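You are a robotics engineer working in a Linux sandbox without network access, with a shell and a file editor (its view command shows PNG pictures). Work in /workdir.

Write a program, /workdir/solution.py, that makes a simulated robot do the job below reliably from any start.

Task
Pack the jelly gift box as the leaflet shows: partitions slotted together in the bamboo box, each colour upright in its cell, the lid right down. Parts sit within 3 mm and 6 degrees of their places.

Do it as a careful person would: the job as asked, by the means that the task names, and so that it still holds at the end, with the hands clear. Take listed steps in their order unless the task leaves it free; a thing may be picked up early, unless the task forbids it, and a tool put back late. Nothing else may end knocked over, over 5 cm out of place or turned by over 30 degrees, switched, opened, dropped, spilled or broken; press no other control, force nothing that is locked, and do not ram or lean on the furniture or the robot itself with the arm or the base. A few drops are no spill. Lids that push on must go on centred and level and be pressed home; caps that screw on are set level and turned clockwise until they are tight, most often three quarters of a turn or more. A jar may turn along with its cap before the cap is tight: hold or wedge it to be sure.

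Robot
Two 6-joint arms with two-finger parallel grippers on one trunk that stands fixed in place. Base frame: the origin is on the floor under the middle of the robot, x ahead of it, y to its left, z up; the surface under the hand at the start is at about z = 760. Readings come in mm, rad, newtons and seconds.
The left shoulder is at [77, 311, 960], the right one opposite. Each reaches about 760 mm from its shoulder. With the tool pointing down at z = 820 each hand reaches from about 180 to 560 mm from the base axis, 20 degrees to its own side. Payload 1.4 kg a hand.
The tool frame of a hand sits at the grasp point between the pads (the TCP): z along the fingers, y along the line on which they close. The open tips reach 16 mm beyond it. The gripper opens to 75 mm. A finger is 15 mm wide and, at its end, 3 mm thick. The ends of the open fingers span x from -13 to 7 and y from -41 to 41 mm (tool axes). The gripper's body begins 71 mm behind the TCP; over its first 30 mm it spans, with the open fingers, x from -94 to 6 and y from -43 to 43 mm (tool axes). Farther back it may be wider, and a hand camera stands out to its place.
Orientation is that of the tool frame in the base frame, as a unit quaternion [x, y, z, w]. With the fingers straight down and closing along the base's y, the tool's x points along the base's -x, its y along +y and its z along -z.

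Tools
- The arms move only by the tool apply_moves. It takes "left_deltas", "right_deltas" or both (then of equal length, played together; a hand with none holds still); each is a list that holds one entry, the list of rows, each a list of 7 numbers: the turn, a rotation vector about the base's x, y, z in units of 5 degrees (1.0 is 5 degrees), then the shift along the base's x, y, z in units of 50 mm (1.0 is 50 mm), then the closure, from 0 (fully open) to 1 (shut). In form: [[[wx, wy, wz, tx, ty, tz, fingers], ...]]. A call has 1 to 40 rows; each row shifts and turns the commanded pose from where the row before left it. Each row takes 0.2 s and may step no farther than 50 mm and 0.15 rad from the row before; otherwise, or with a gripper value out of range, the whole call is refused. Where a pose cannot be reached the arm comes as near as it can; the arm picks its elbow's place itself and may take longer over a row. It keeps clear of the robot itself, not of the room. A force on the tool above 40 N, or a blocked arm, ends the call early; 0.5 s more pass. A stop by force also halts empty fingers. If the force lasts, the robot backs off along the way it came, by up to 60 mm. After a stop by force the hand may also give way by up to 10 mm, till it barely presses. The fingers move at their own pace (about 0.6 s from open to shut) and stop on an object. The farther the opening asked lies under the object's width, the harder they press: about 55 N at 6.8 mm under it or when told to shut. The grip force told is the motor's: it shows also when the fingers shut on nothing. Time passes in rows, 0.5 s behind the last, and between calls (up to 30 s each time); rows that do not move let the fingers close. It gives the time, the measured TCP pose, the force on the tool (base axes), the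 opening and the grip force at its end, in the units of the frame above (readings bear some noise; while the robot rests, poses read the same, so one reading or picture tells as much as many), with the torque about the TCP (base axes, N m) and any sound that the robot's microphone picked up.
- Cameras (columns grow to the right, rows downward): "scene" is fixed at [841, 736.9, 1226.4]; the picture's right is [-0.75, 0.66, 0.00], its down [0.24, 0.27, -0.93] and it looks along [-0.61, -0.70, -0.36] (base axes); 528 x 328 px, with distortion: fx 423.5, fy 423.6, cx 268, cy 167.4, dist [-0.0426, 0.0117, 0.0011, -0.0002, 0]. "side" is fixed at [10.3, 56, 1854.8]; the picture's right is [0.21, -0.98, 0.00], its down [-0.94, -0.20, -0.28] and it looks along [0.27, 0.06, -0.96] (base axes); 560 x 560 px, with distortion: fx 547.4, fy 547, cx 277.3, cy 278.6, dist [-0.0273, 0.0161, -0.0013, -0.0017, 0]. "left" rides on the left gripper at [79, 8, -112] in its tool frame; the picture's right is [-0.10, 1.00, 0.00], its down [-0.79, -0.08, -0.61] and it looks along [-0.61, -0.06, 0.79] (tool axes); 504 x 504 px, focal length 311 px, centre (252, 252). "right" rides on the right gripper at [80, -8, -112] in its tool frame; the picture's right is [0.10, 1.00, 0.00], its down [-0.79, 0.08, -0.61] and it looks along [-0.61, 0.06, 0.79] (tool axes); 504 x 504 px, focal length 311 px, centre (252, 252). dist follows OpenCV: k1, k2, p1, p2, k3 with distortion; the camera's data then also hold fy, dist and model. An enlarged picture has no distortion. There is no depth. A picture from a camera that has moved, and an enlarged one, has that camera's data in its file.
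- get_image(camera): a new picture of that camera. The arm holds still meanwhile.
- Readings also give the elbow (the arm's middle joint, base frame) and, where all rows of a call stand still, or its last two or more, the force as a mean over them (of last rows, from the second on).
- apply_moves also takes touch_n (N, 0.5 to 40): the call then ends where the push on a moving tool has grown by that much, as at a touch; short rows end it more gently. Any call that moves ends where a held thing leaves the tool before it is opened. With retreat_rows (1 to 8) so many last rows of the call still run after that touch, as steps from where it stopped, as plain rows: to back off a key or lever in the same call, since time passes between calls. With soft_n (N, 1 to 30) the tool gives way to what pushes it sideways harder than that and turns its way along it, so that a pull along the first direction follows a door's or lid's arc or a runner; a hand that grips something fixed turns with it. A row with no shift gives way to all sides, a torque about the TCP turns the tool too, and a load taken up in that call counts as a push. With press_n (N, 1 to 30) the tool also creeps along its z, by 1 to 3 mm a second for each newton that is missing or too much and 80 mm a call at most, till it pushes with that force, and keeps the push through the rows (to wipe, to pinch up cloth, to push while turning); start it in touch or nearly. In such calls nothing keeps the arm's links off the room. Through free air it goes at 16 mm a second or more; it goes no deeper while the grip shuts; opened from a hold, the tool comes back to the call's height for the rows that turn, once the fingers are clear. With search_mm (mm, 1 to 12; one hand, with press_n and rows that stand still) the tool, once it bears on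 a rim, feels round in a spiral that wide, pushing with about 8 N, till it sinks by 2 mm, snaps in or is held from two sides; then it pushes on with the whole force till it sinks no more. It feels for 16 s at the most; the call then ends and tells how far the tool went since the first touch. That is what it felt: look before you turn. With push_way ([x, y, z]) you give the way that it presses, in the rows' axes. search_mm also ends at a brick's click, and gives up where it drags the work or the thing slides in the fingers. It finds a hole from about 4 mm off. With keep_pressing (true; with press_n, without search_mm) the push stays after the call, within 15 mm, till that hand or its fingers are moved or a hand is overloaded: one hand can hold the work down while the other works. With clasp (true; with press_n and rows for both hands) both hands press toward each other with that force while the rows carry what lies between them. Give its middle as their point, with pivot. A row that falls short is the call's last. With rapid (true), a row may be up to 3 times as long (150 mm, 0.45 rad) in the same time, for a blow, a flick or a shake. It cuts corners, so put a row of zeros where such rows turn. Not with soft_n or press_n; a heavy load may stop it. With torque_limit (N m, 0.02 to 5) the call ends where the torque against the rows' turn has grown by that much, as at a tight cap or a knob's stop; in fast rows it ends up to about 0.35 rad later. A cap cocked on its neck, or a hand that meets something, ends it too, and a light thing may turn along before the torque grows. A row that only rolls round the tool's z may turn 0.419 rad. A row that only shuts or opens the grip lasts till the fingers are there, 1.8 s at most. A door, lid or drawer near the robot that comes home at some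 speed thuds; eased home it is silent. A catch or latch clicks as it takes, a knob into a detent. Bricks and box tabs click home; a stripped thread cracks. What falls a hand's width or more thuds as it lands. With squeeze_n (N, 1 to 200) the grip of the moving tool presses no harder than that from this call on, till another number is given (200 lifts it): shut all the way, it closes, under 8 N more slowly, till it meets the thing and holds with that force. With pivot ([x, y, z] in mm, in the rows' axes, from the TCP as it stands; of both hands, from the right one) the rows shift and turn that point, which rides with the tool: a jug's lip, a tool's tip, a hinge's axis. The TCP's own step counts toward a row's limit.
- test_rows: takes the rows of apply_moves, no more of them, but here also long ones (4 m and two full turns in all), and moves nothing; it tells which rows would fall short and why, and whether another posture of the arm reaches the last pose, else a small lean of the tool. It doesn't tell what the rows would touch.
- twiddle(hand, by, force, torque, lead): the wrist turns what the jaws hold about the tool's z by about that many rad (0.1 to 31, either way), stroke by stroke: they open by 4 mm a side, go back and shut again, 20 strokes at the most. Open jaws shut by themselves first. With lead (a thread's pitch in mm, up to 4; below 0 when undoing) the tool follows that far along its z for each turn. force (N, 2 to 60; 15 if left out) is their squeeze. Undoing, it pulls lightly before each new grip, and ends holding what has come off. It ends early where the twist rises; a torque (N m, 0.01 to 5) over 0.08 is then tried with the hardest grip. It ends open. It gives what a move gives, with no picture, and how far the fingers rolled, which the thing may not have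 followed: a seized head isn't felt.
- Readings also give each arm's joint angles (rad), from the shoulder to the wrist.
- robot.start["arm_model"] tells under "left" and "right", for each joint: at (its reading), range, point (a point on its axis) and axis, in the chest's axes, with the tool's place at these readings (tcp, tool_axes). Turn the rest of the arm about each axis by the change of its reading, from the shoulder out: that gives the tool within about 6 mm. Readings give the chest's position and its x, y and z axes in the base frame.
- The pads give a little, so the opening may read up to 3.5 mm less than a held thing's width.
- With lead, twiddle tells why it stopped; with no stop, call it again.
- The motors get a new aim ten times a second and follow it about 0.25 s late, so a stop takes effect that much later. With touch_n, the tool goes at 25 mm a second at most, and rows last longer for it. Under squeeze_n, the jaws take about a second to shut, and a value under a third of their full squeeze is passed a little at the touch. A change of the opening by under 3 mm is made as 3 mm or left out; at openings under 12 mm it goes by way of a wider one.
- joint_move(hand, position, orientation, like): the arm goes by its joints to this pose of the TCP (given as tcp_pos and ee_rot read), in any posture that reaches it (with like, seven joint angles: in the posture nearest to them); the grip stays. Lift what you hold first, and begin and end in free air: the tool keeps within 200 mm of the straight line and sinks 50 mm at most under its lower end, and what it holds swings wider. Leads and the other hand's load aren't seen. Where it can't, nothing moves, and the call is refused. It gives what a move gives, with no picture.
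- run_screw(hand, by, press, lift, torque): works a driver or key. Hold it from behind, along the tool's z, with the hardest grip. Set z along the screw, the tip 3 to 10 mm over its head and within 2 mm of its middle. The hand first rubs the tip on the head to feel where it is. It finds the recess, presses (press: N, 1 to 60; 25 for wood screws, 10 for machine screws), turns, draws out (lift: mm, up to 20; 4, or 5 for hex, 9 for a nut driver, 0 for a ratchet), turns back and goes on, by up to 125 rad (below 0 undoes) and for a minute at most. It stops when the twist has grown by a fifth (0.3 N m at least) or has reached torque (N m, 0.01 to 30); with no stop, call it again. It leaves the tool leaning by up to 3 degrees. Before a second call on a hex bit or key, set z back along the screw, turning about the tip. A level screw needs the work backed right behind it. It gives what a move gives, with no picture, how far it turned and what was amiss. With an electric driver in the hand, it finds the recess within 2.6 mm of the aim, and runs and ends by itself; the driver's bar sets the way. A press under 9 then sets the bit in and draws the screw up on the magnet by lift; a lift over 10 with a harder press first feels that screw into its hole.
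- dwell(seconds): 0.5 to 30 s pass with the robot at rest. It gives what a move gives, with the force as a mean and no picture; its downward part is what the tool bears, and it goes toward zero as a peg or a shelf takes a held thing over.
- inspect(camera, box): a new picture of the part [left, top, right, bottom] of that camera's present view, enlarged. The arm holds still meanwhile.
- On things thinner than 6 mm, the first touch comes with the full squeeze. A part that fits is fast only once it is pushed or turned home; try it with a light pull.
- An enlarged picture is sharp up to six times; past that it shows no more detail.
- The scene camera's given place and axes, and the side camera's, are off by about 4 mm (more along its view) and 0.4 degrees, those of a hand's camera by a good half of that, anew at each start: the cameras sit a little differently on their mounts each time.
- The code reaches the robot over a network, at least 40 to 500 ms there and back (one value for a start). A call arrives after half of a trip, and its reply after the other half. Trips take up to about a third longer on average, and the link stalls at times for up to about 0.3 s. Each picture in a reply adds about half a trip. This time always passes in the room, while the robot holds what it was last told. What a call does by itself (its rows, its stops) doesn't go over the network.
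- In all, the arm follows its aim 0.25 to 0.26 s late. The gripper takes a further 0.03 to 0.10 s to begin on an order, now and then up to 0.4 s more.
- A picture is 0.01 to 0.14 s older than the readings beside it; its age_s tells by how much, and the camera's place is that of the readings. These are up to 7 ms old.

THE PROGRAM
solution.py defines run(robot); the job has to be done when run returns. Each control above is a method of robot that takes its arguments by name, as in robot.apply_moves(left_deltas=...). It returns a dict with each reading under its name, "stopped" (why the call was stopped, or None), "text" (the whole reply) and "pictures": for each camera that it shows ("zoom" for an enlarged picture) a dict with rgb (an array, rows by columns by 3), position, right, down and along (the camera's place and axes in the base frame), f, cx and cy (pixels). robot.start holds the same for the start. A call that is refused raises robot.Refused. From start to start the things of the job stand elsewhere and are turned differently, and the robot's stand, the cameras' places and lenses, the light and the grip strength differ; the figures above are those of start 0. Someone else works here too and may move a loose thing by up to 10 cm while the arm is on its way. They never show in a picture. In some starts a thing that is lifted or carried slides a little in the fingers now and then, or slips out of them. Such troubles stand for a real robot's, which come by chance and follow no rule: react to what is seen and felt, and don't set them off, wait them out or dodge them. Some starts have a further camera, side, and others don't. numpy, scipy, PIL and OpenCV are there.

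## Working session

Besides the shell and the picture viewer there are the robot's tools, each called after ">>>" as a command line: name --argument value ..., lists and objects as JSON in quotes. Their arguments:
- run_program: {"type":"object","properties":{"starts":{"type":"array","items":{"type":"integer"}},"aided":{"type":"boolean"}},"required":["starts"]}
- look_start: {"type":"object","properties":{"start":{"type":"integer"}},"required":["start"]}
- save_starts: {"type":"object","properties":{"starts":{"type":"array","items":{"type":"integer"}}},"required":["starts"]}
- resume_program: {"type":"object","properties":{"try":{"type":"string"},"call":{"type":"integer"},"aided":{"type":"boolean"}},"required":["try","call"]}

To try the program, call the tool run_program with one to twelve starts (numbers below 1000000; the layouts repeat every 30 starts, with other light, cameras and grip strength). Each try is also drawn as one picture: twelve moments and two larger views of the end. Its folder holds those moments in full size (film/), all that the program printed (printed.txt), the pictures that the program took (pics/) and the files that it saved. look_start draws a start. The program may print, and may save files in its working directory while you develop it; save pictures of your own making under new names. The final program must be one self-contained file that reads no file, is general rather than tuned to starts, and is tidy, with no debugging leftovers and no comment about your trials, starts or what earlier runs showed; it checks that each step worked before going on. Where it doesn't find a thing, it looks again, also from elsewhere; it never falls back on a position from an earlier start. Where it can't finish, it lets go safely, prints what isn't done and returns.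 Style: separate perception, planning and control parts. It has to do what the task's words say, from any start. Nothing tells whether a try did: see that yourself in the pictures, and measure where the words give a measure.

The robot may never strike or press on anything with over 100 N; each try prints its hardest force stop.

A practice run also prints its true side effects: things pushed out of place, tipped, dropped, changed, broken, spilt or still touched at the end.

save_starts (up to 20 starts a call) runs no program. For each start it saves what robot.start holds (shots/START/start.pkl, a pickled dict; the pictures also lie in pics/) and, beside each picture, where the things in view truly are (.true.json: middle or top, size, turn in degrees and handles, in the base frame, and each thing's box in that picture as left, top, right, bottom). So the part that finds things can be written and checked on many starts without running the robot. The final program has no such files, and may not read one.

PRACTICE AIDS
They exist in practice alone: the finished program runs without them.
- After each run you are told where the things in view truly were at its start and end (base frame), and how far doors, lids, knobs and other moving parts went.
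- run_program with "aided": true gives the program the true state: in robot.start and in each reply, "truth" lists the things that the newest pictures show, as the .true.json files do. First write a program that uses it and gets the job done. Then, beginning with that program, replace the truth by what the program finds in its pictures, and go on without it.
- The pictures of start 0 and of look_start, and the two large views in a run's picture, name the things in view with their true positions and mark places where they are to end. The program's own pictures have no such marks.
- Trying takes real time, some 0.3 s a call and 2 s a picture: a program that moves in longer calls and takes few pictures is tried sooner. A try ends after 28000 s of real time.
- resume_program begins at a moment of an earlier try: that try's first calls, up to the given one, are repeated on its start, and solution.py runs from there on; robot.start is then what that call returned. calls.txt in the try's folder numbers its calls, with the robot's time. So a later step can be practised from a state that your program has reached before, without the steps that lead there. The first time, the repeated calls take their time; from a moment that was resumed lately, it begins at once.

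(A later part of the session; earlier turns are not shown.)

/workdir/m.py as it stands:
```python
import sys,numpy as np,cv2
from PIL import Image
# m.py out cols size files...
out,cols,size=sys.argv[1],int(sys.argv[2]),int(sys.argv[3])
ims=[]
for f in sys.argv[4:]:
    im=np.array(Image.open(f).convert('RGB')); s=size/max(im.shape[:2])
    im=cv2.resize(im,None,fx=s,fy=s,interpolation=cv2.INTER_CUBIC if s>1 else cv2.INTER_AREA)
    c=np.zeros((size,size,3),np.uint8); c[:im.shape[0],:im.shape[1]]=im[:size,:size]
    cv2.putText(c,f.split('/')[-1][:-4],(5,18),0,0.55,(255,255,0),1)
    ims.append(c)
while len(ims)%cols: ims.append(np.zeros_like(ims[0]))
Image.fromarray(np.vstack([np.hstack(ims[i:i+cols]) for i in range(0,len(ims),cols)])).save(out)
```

View /workdir/v/a.png

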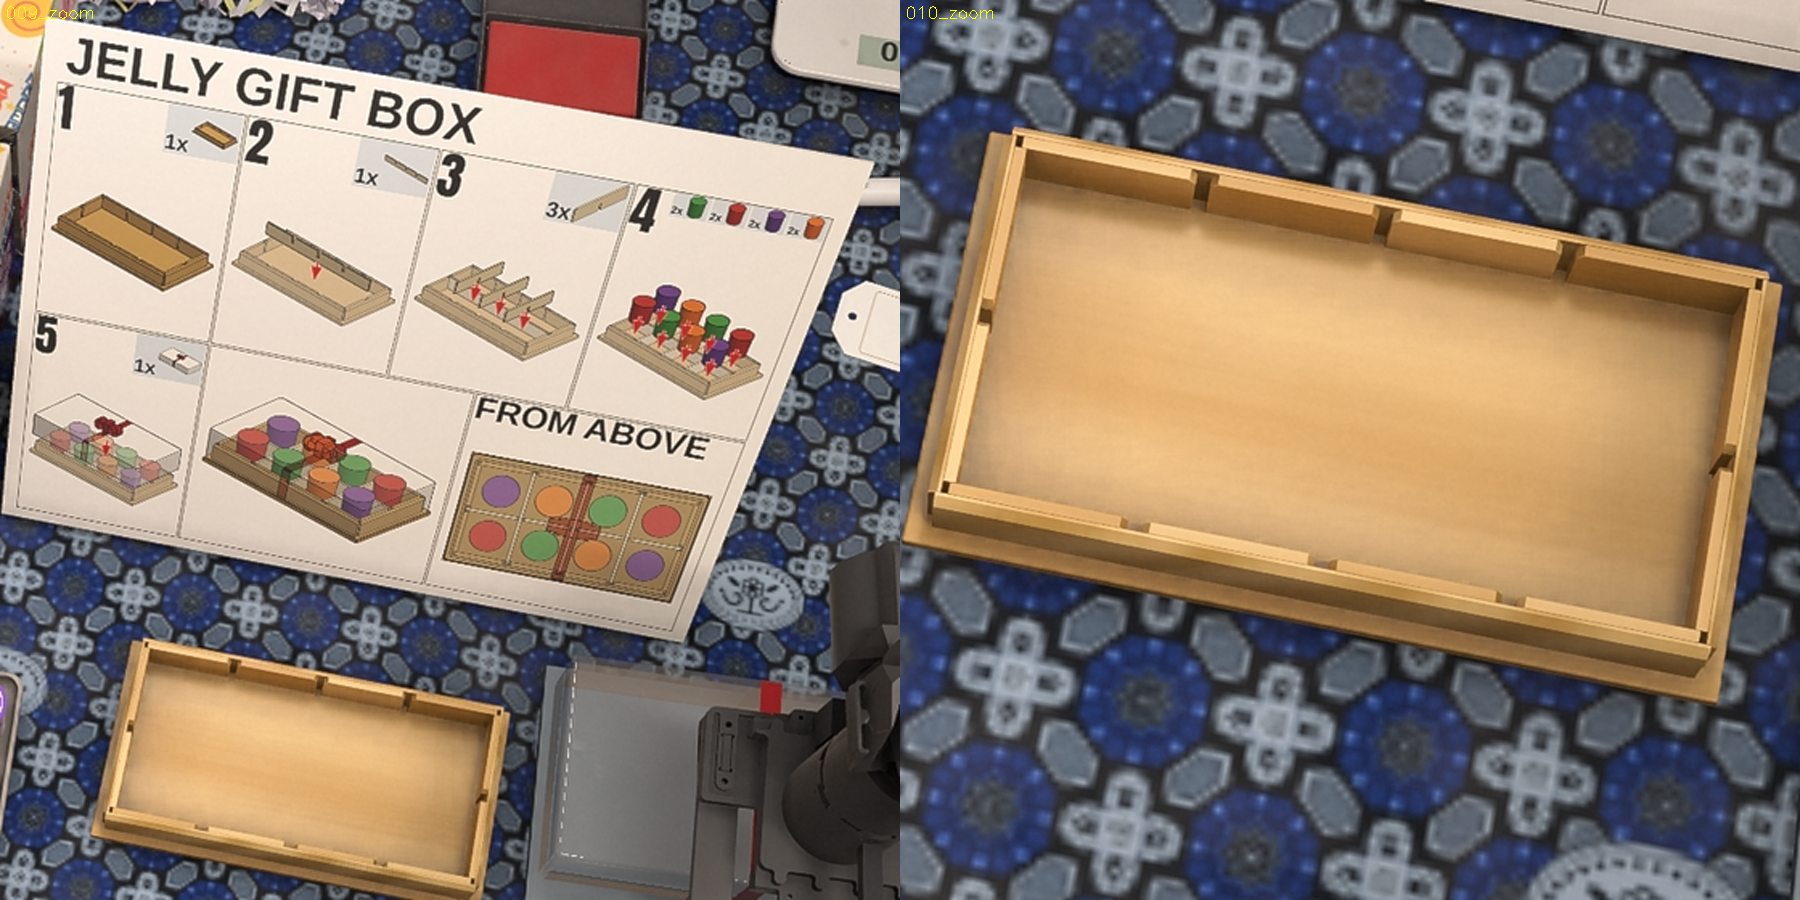

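View /workdir/v/b.png

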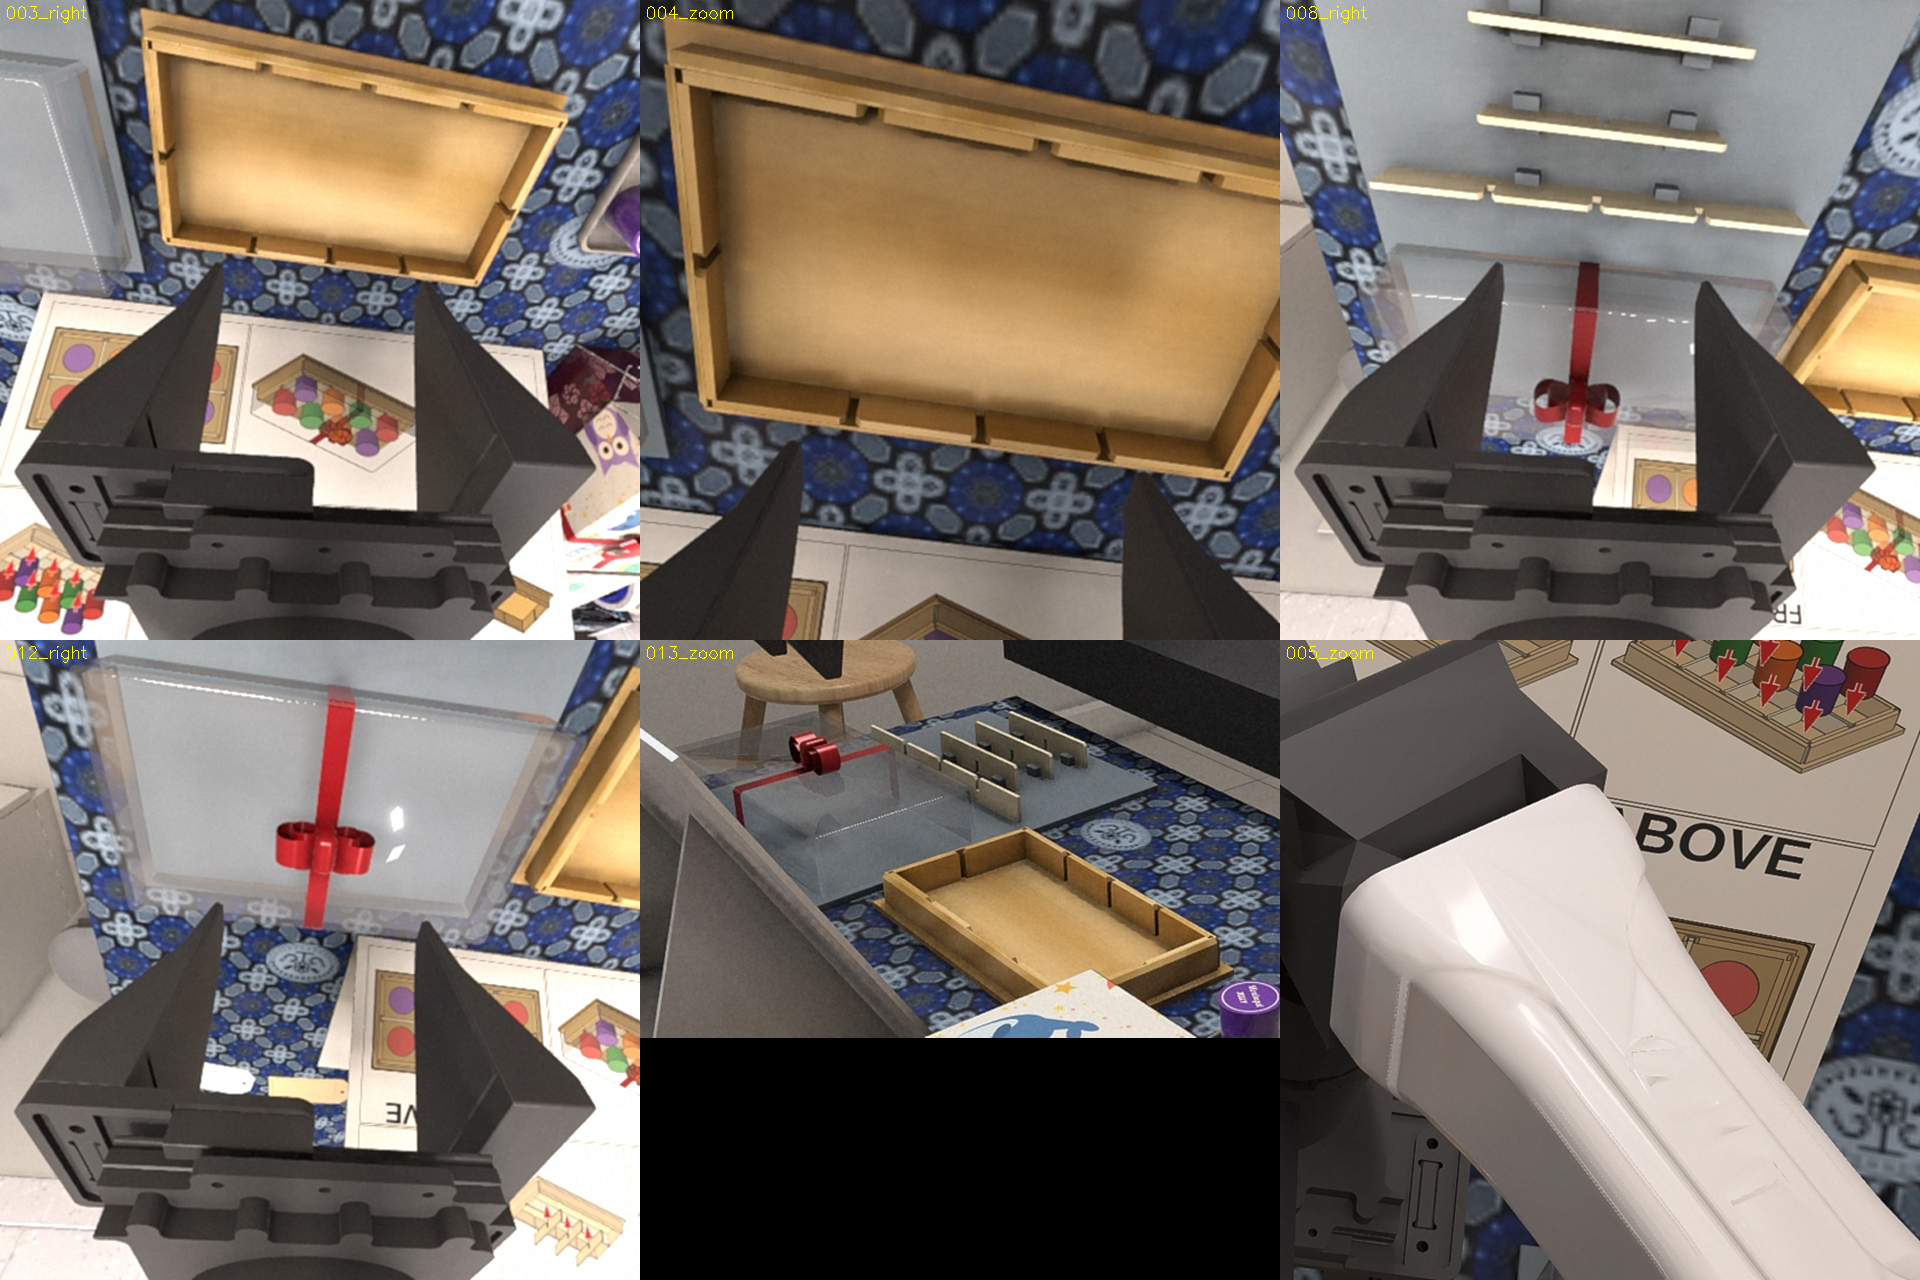

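```bash
cd /workdir; cat > solution.py <<'E'
import numpy as np, pickle, os, time
from scipy.spatial.transform import Rotation as R
D=R.from_quat([0,1,0,0])
def go(robot, st, hand, p, rot, g=0):
    p0=np.array(st[hand+'_tcp_pos']); r0=R.from_quat(st[hand+'_ee_rot'])
    d=np.array(p)-p0; w=(rot*r0.inv()).as_rotvec()
    n=int(max(1,np.ceil(np.linalg.norm(d)/30),np.ceil(np.linalg.norm(w)/0.12)))
    rows=[list(np.degrees(w)/5/n)+list(d/50/n)+[g]]*n+[[0]*6+[g]]*2
    r=robot.apply_moves(**{hand+'_deltas':[rows]})
    print(p, r[hand+'_tcp_pos'], r[hand+'_joint angles'], r['stopped'])
    return r
def E(yaw,pitch): return R.from_euler('z',yaw,degrees=True)*R.from_euler('y',pitch,degrees=True)*D
def zoom(robot,cam,pic,P,rad):
    d=np.array(P)-pic['position']; z=d@pic['along']
    u=pic['cx']+pic['f']*(d@pic['right'])/z; v=pic['cy']+pic['f']*(d@pic['down'])/z
    h=pic['f']*rad/z; H,W=pic['rgb'].shape[:2]
    u=np.clip(u,h,W-h); v=np.clip(v,h*H/W,H-h*H/W)
    return robot.inspect(camera=cam,box=[int(u-h),int(v-h*H/W),int(u+h),int(v+h*H/W)])
def run(robot):
    st=robot.start
    sc=st['pictures']['scene']; sd=st['pictures']['side']
    st=go(robot,st,'right',[330,-100,930],E(0,0))
    st=go(robot,st,'right',[400,-80,830],E(0,0))
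    p=robot.get_image(camera='right')['pictures']['right']
    zoom(robot,'right',p,[400,-105,780],30)
    zoom(robot,'right',p,[450,-100,780],30)
    zoom(robot,'right',p,[450,-52,780],30)
    st=go(robot,st,'right',[400,-60,830],E(80,0))
    p=robot.get_image(camera='right')['pictures']['right']
    zoom(robot,'right',p,[400,-105,780],25)
    zoom(robot,'right',p,[450,-52,780],25)
    st=go(robot,st,'right',[400,60,830],E(80,0))
    p=robot.get_image(camera='right')['pictures']['right']
    zoom(robot,'right',p,[400,105,780],25)
    st=go(robot,st,'right',[400,0,900],E(80,0))
    st=go(robot,st,'right',[432,-255,870],E(80,0))
    p=robot.get_image(camera='right')['pictures']['right']
    zoom(robot,'right',p,[432,-255,820],40)
    st=go(robot,st,'right',[432,-255,870],E(0,0))
    p=robot.get_image(camera='right')['pictures']['right']
    zoom(robot,'right',p,[432,-255,820],40)
    st=go(robot,st,'right',[340,-255,870],E(0,0))
    st=go(robot,st,'right',[310,-255,830],E(0,-20))
    p=robot.get_image(camera='right')['pictures']['right']
    zoom(robot,'right',p,[327,-261,780],40)
    st=go(robot,st,'right',[260,-255,830],E(0,-20))
    p=robot.get_image(camera='right')['pictures']['right']
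    zoom(robot,'right',p,[260,-261,780],60)
    st=go(robot,st,'right',[260,-450,1000],E(0,0))
    zoom(robot,'scene',sc,[400,0,770],130)
    zoom(robot,'scene',sc,[432,-255,790],140)
    zoom(robot,'scene',sc,[310,270,780],100)
    zoom(robot,'side',sd,[432,-255,790],140)
    zoom(robot,'side',sd,[270,-255,790],130)
    st=go(robot,st,'left',[300,270,850],E(0,0))
    p=robot.get_image(camera='left')['pictures']['left']
    zoom(robot,'left',p,[380,275,785],40)
E
```

```text
(no output)
```

>>> run_program --starts '[0]'

```text
start 0: the program ran to its end; ended at 31 s after 36 calls; force stops 0; side effects: none; picture: runs/005_start0/film.png
truly, at the start (base frame, mm): bamboo box middle [400.0, 0.0, 773.0], turned -90.0 degrees; jelly cup middle [242.0, 333.0, 783.0], turned -86.0 degrees; jelly cup middle [246.0, 266.0, 783.0], turned -46.0 degrees; jelly cup middle [251.0, 199.0, 783.0], turned -6.0 degrees; jelly cup middle [304.0, 354.0, 783.0], turned 145.0 degrees; jelly cup middle [318.0, 204.0, 783.0], turned 114.0 degrees; jelly cup middle [375.0, 342.0, 783.0], turned 154.0 degrees; jelly cup middle [380.0, 275.0, 783.0], turned -166.0 degrees; jelly cup middle [391.0, 194.0, 783.0], turned 62.0 degrees; long partition middle [327.0, -261.0, 777.0], turned -87.0 degrees; short partition middle [225.0, -266.0, 777.0], turned -87.0 degrees; short partition middle [259.0, -264.0, 777.0], turned -87.0 degrees; short partition middle [293.0, -263.0, 777.0], turned -87.0 degrees; clear lid middle [432.0, -255.0, 799.0], turned -87.0 degrees; partition board middle [354.0, -259.0, 767.0], turned -87.0 degrees; blue jelly cup middle [313.0, 270.0, 783.0], turned 74.0 degrees
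truly, at the end (base frame, mm): bamboo box middle [400.0, 0.0, 773.0], turned -90.0 degrees; jelly cup middle [242.0, 333.0, 783.0], turned -86.0 degrees; jelly cup middle [246.0, 266.0, 783.0], turned -46.0 degrees; jelly cup middle [251.0, 199.0, 783.0], turned -6.0 degrees; jelly cup middle [304.0, 354.0, 783.0], turned 145.0 degrees; jelly cup middle [318.0, 204.0, 783.0], turned 114.0 degrees; jelly cup middle [375.0, 342.0, 783.0], turned 154.0 degrees; jelly cup middle [380.0, 275.0, 783.0], turned -166.0 degrees; jelly cup middle [391.0, 194.0, 783.0], turned 62.0 degrees; long partition middle [327.0, -261.0, 777.0], turned -87.0 degrees; short partition middle [225.0, -266.0, 777.0], turned -87.0 degrees; short partition middle [259.0, -264.0, 777.0], turned -87.0 degrees; short partition middle [293.0, -263.0, 777.0], turned -87.0 degrees; clear lid middle [432.0, -255.0, 799.0], turned -87.0 degrees; blue jelly cup middle [313.0, 270.0, 783.0], turned 74.0 degrees; jelly tray middle [313.0, 270.0, 766.0], turned -86.0 degrees
[330, -100, 930] [328.7, -102.8, 932.8] [0.565, 0.38, 0.0, 1.555, 1.201, 1.576, 0.56] None
[400, -80, 830] [398.3, -78.8, 831.7] [0.525, 0.768, 0.0, 1.36, 1.021, 1.576, 0.536] None
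[400, -60, 830] [404.7, -58.1, 825.7] [0.679, 0.824, 0.0, 1.283, 1.042, 1.567, -0.709] None
[400, 60, 830] [402.6, 53.1, 839.5] [0.846, 1.318, 0.0, 0.274, 1.522, 1.566, -0.565] None
[400, 0, 900] [395.1, 0.8, 882.7] [0.787, 0.997, 0.0, 0.742, 1.435, 1.571, -0.6] None
[432, -255, 870] [430.2, -257.0, 872.8] [0.227, 0.508, 0.0, 1.618, 1.019, 1.578, -1.168] None
[432, -255, 870] [432.7, -252.8, 876.9] [0.119, 0.607, 0.0, 1.44, 1.079, 1.58, 0.098] None
[340, -255, 870] [341.6, -257.8, 865.9] [0.131, 0.319, 0.0, 1.922, 0.916, 1.578, 0.14] None
[310, -255, 830] [309.6, -252.9, 832.1] [0.192, -0.033, 0.0, 2.485, 0.344, 1.625, 0.18] None
[260, -255, 830] [264.9, -252.8, 831.3] [0.243, -0.237, 0.0, 2.662, 0.351, 1.653, 0.229] None
[260, -450, 1000] [256.7, -282.2, 849.9] [0.099, -0.279, 0.0, 2.592, 0.531, 1.609, 0.11] None
[300, 270, 850] [301.3, 269.3, 855.0] [0.103, 0.171, 0.0, 2.155, 0.805, 1.566, 0.103] None
```

```bash
cd /workdir; P=runs/005_start0/pics; ls $P/*.png | tr '\n' ' '; F=($(ls $P/*.png | tail -n +5)); python3 m.py v/a.png 3 600 ${F[@]:0:9};  python3 m.py v/b.png 3 600 ${F[@]:9:9}; python3 m.py v/c.png 3 640 ${F[@]:18:9}
```

```text
runs/005_start0/pics/000_left.png runs/005_start0/pics/000_right.png runs/005_start0/pics/000_scene.png runs/005_start0/pics/000_side.png runs/005_start0/pics/003_right.png runs/005_start0/pics/004_zoom.png runs/005_start0/pics/005_zoom.png runs/005_start0/pics/006_zoom.png runs/005_start0/pics/009_right.png runs/005_start0/pics/010_zoom.png runs/005_start0/pics/011_zoom.png runs/005_start0/pics/013_right.png runs/005_start0/pics/014_zoom.png runs/005_start0/pics/018_right.png runs/005_start0/pics/019_zoom.png runs/005_start0/pics/021_right.png runs/005_start0/pics/022_zoom.png runs/005_start0/pics/026_right.png runs/005_start0/pics/027_zoom.png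 runs/005_start0/pics/029_right.png runs/005_start0/pics/030_zoom.png runs/005_start0/pics/033_zoom.png runs/005_start0/pics/034_zoom.png runs/005_start0/pics/035_zoom.png runs/005_start0/pics/036_zoom.png runs/005_start0/pics/037_zoom.png runs/005_start0/pics/039_left.png runs/005_start0/pics/040_zoom.png 
```

View /workdir/v/a.png

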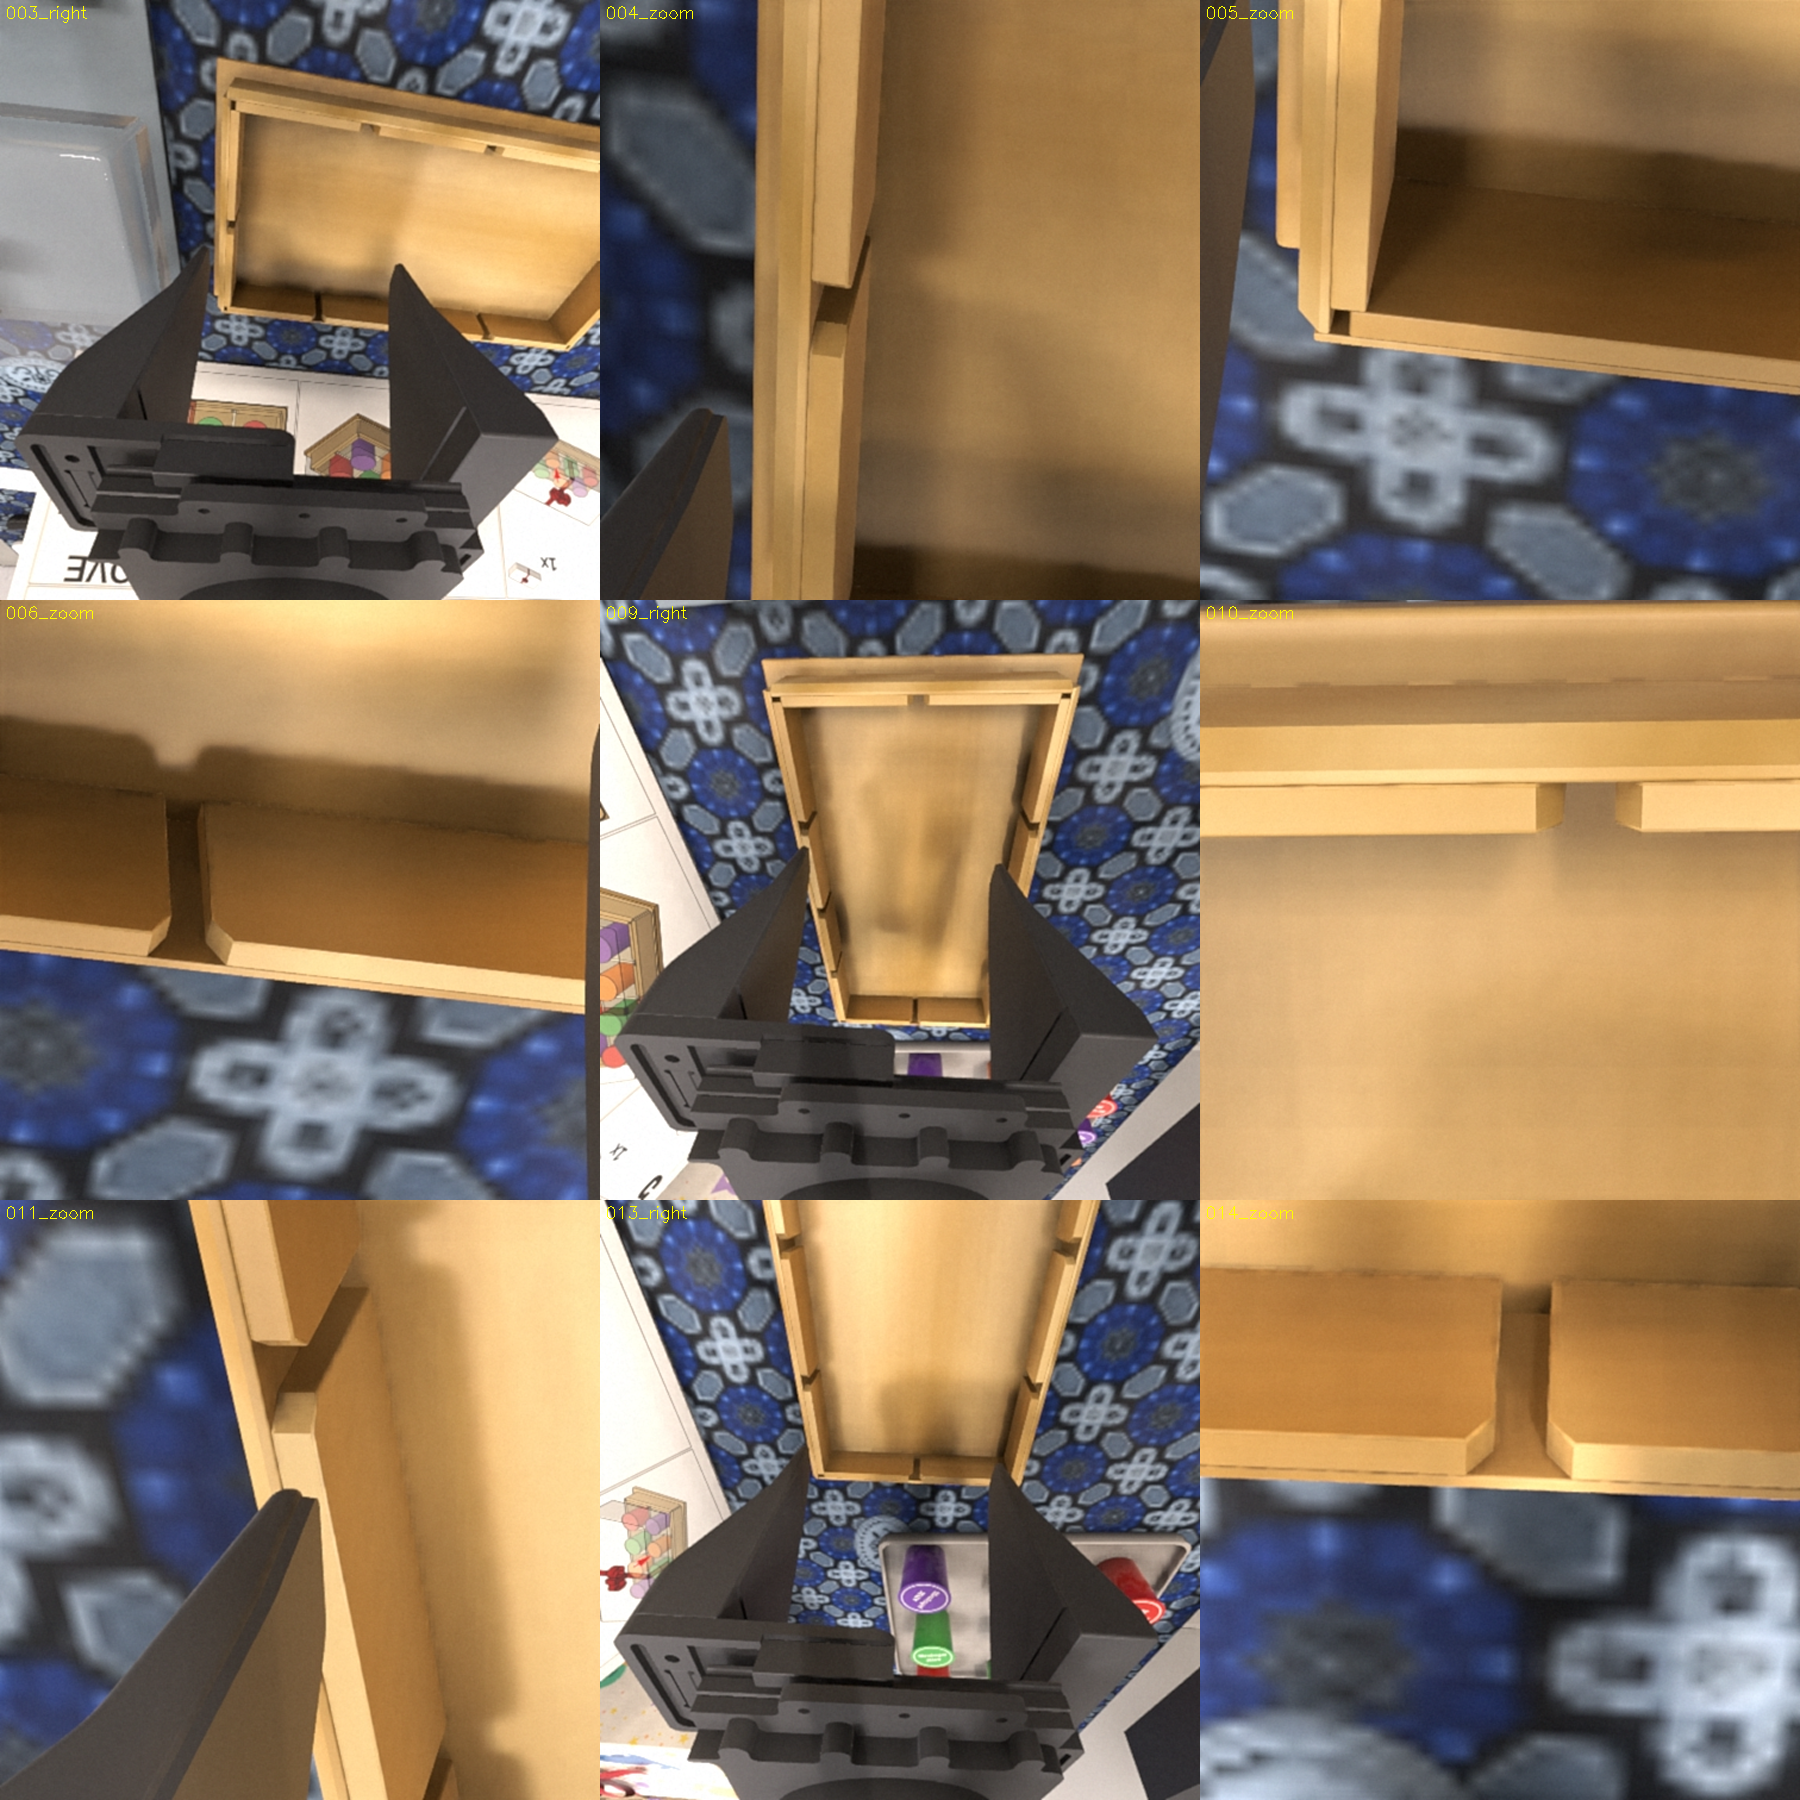

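View /workdir/v/b.png

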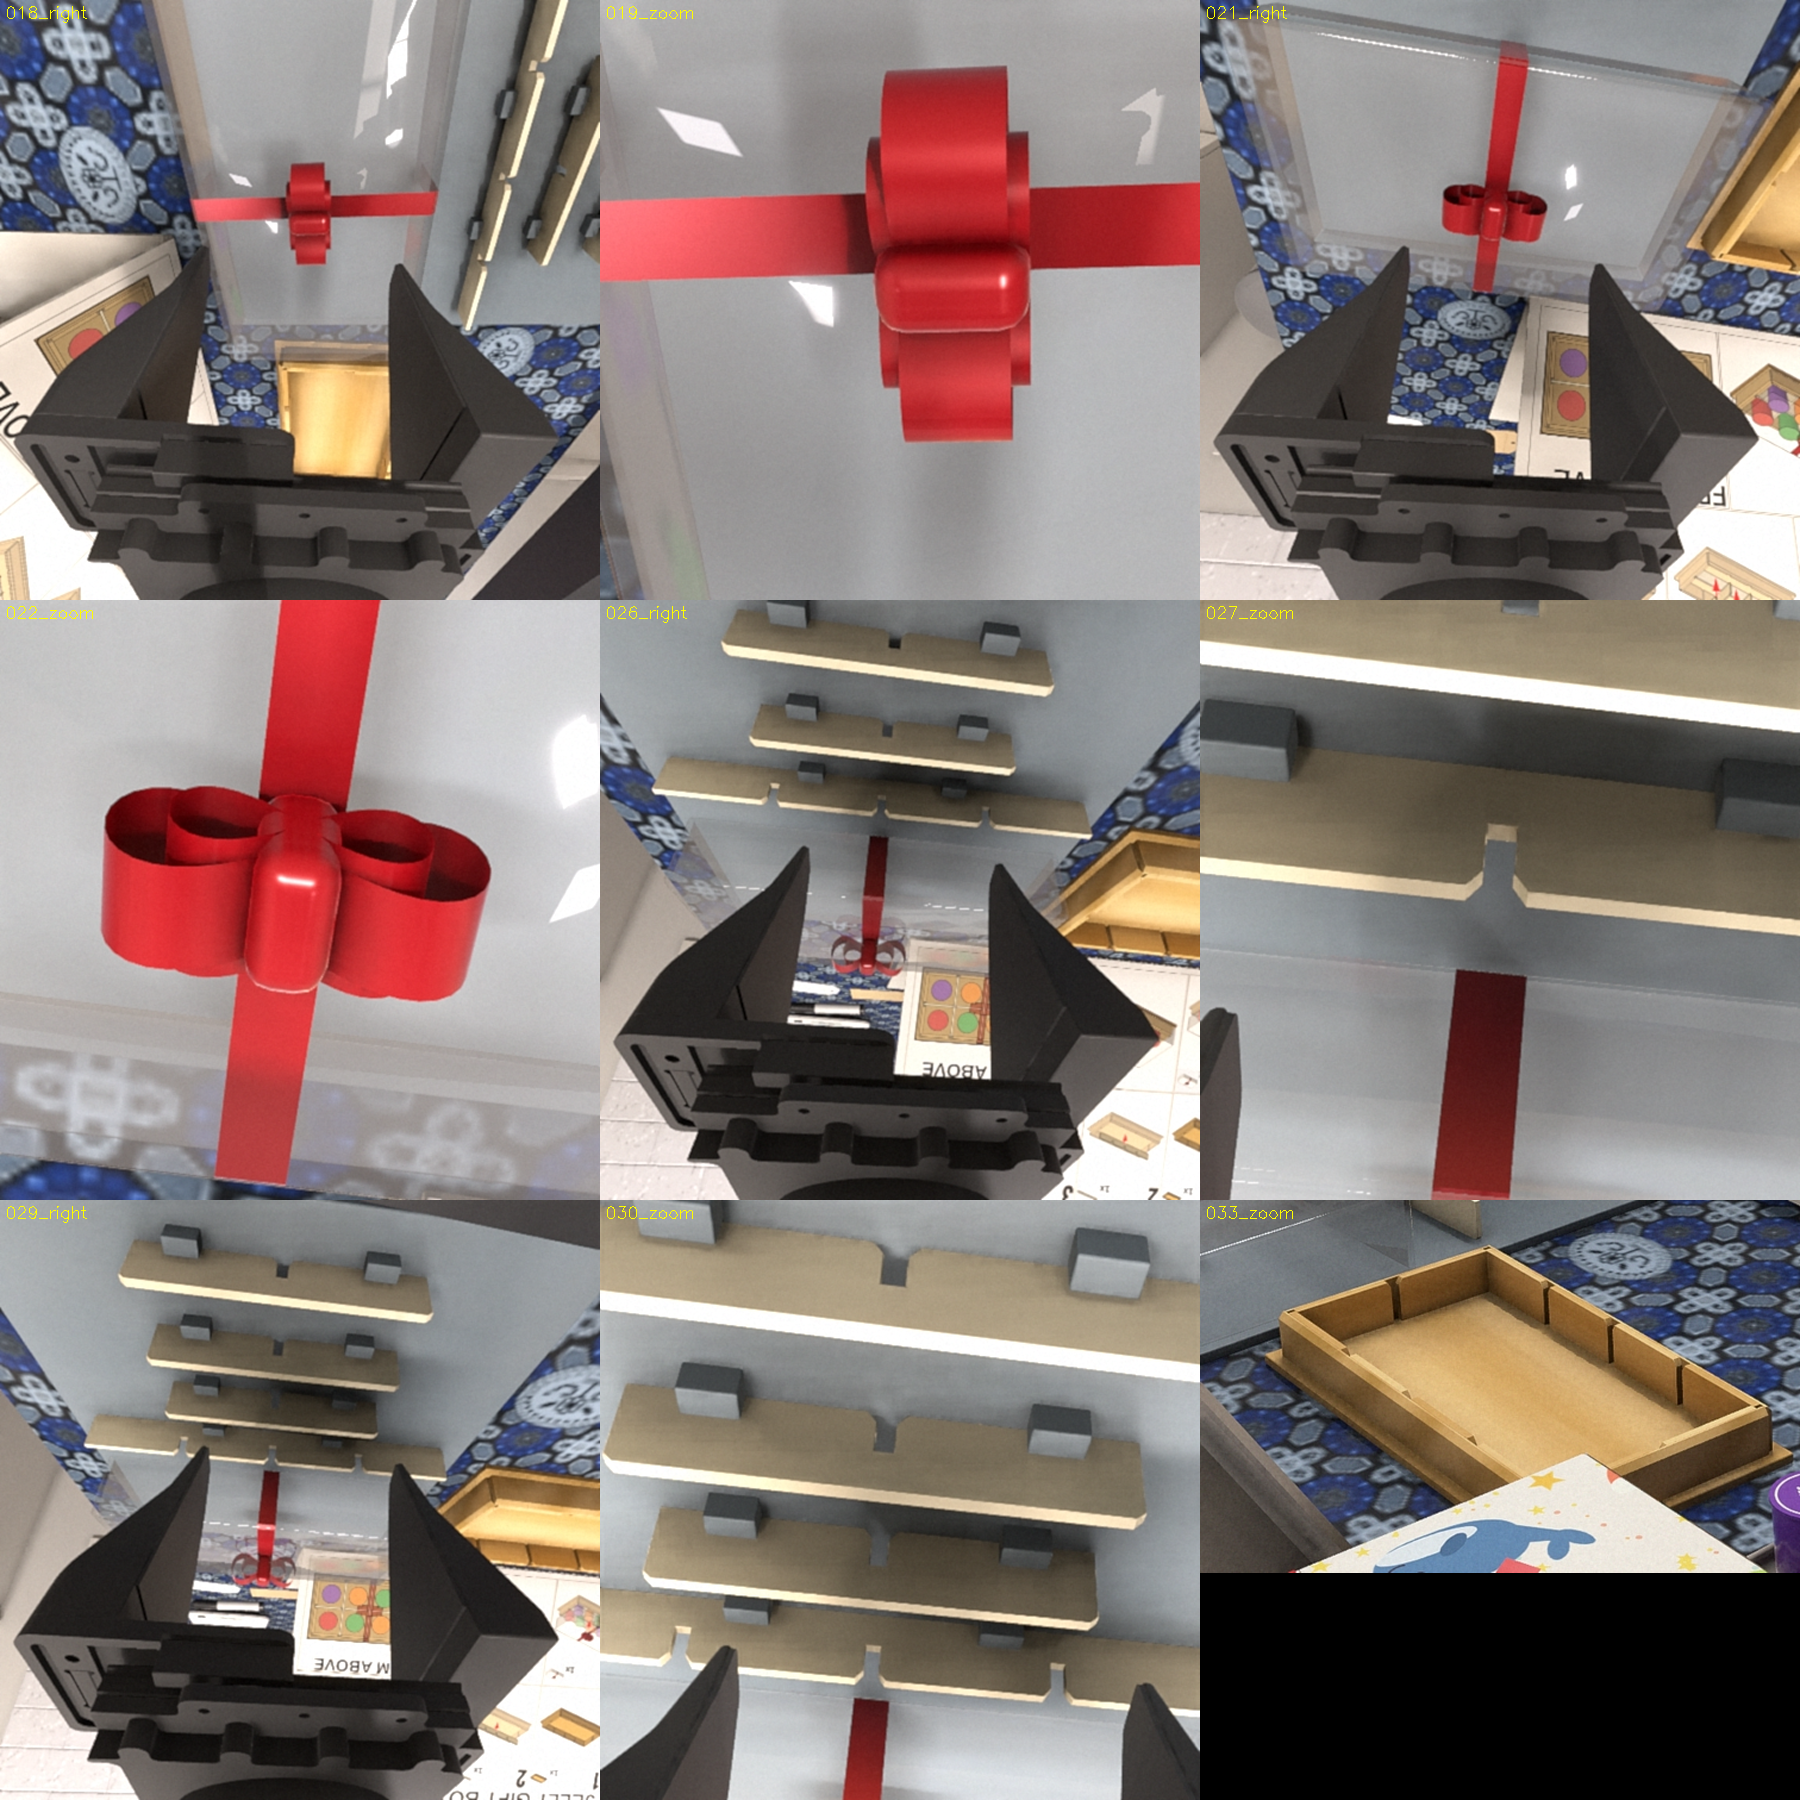

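View /workdir/v/c.png

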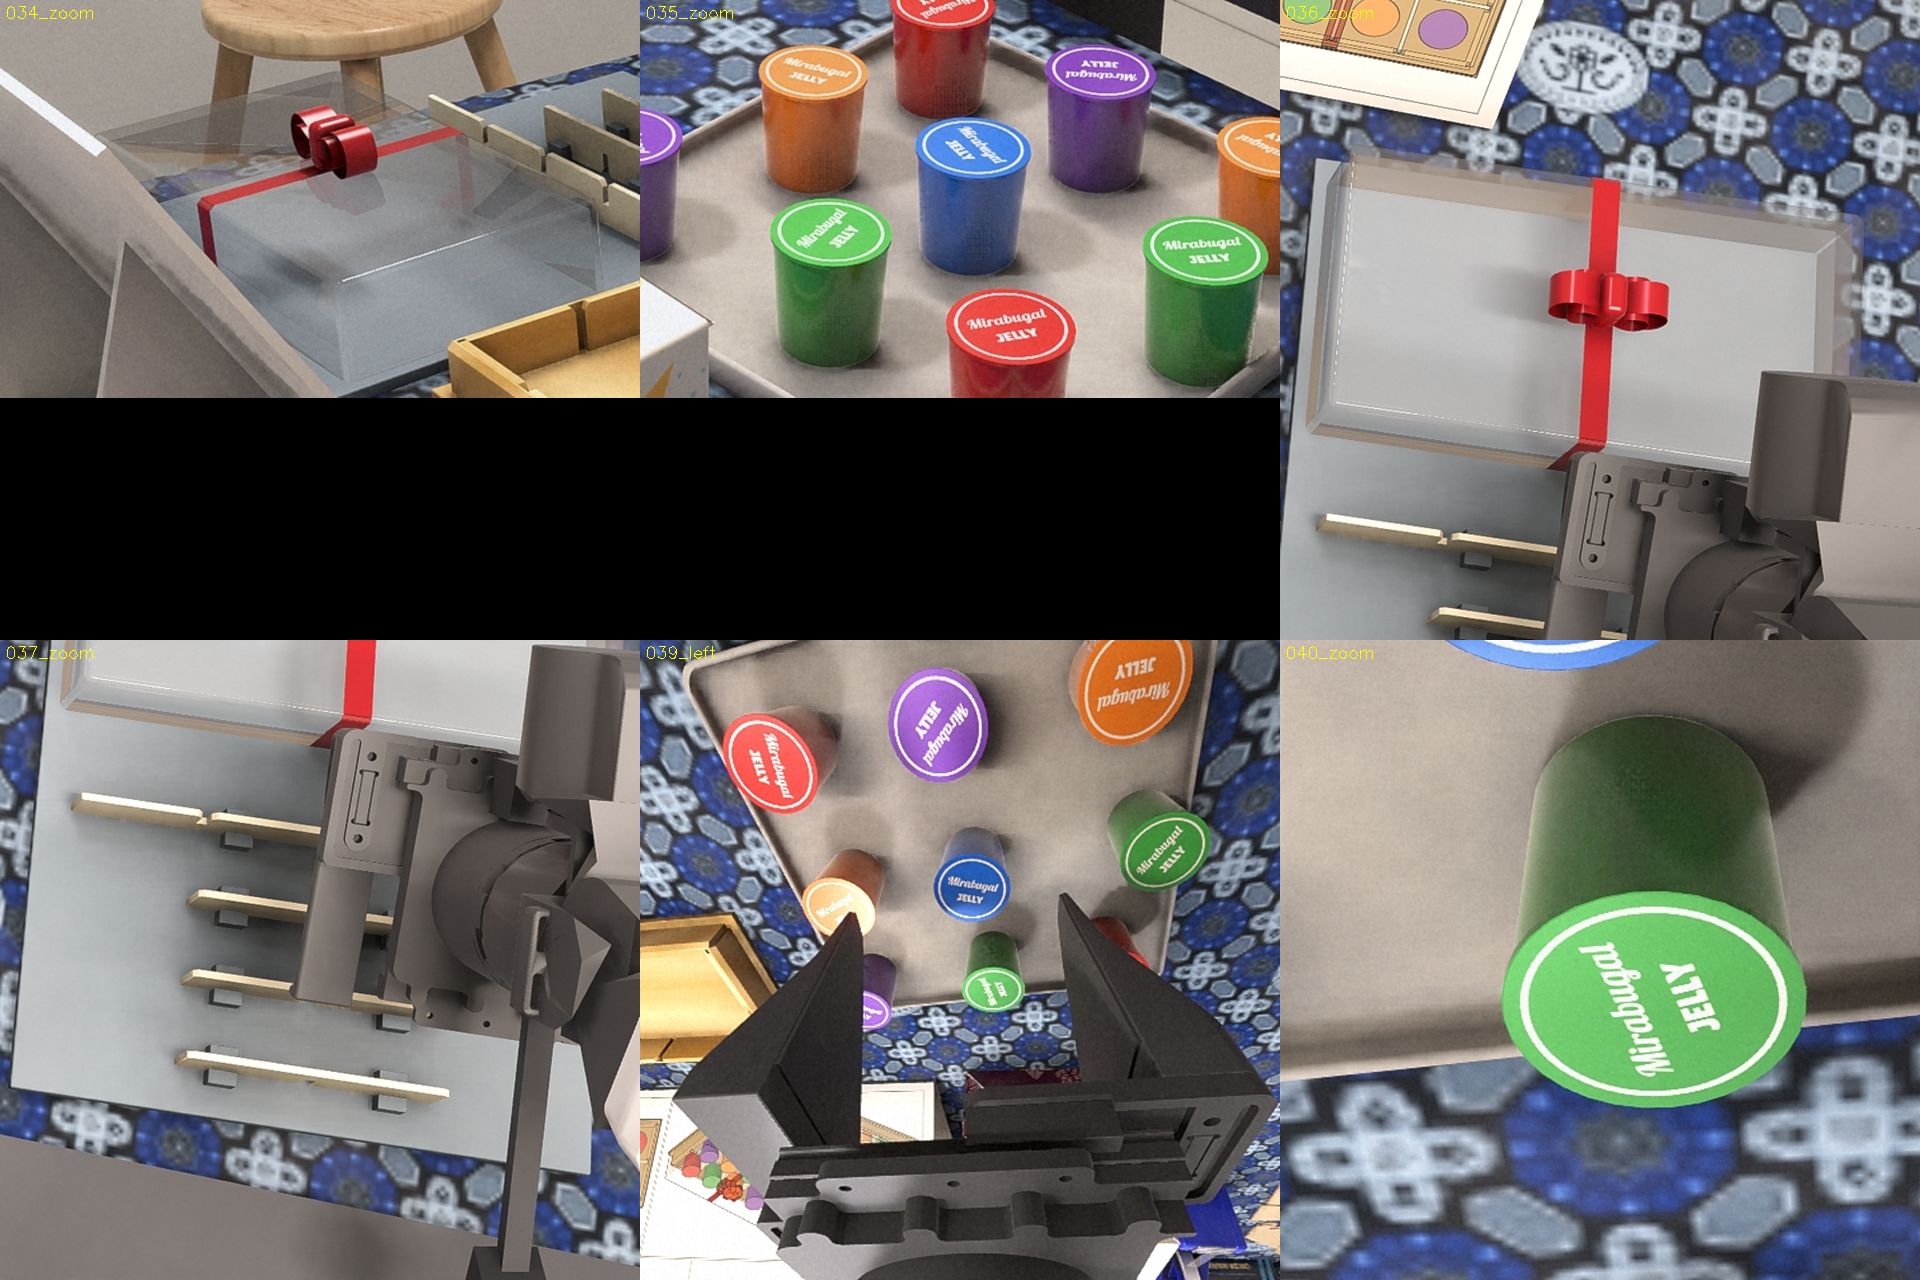

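```bash
cd /workdir; cat > solution.py <<'E'
import numpy as np, pickle, os, time
from scipy.spatial.transform import Rotation as R
LOG=[]
def mv(robot,hand,d,w=(0,0,0),n=1,tag='',still=0,**k):
    rows=[list(np.array(w)/5/n)+list(np.array(d)/50/n)+[0]]*n+[[0]*7]*still
    r=robot.apply_moves(**{hand+'_deltas':[rows]},**k)
    LOG.append((tag,hand,d,w,{a:b for a,b in r.items() if a!='pictures'}))
    return r
def run(robot):
    LOG.append(('start','right',(0,0,0),(0,0,0),{a:b for a,b in robot.start.items() if a!='pictures'}))
    mv(robot,'right',[80,0,-100],n=4,tag='go')
    for i in range(3): mv(robot,'right',[0,0,0],tag='zero')
    r=robot.dwell(seconds=5); LOG.append(('dwell','right',(0,0,0),(0,0,0),{a:b for a,b in r.items() if a!='pictures'}))
    for ax in range(3):
        for s,n in ((1,10),(-1,20),(1,10)):
            for i in range(n):
                d=np.zeros(3); d[ax]=s*1.5
                mv(robot,'right',d,tag='ax%d'%ax)
    for s,n in ((1,8),(-1,16),(1,8)):
        for i in range(n): mv(robot,'right',[0,0,0],[0,0,0.4*s],tag='yaw')
    for i in range(3):
        mv(robot,'right',[0,0,-30],n=10,tag='down')
        mv(robot,'right',[0,0,30],n=10,tag='up')
    for i in range(2):
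        mv(robot,'right',[0,0,-30],n=1,tag='down')
        mv(robot,'right',[0,0,30],n=1,tag='up')
    pickle.dump(LOG,open('log.pkl','wb'))
E
cat > kin.py <<'E'
import numpy as np, pickle
from scipy.spatial.transform import Rotation as R
J=[0,1,3,4,5,6]
def rot(a,t):
    K=np.array([[0,-a[2],a[1]],[a[2],0,-a[0]],[-a[1],a[0],0]]); return np.eye(3)+np.sin(t)*K+(1-np.cos(t))*K@K
class Chain:
    def __init__(s,start,hand):
        m=start['arm_model'][hand]
        s.at=np.array(m['at'])[J]; s.lim=np.array(m['range'])[J]
        s.pt=np.array(m['point'])[J]+start['chest position']; ax=np.array(m['axis'])[J]; s.ax=ax/np.linalg.norm(ax,axis=1)[:,None]
        s.T=np.eye(4); s.T[:3,:3]=R.from_matrix(np.array(m['tool_axes']).T).as_matrix(); s.T[:3,3]=np.array(m['tcp'])+start['chest position']
    def fk(s,q,jac=False):
        Rm=np.eye(3); t=np.zeros(3); A=[];P=[]
        for i in range(6):
            A.append(Rm@s.ax[i]); P.append(Rm@s.pt[i]+t)
            r=rot(s.ax[i],q[i]-s.at[i]); t=t+Rm@(s.pt[i]-r@s.pt[i]); Rm=Rm@r
        T=np.eye(4); T[:3,:3]=Rm@s.T[:3,:3]; T[:3,3]=Rm@s.T[:3,3]+t
        if not jac: return T
        A=np.array(A);P=np.array(P)
        return T,np.vstack([np.cross(A,T[:3,3]-P).T,A.T])
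    def ik(s,T,q,it=30,margin=None):
        q=np.array(q,float); W=np.array([1,1,1,200,200,200.])
        for k in range(it):
            F,Jm=s.fk(q,True)
            e=np.r_[T[:3,3]-F[:3,3],R.from_matrix(T[:3,:3]@F[:3,:3].T).as_rotvec()]*W
            n=np.linalg.norm(e)
            if n<1e-3: break
            Jw=Jm*W[:,None]; dq=np.linalg.solve(Jw.T@Jw+(0.01+n*2)*np.eye(6),Jw.T@e)
            q=q+dq*min(1,0.4/np.abs(dq).max())
            if margin is not None: q=np.clip(q,s.lim[:,0]+margin,s.lim[:,1]-margin)
        return q,n
def pose(r,hand):
    T=np.eye(4); T[:3,:3]=R.from_quat(r[hand+'_ee_rot']).as_matrix(); T[:3,3]=r[hand+'_tcp_pos']; return T
E
```

```text
(no output)
```

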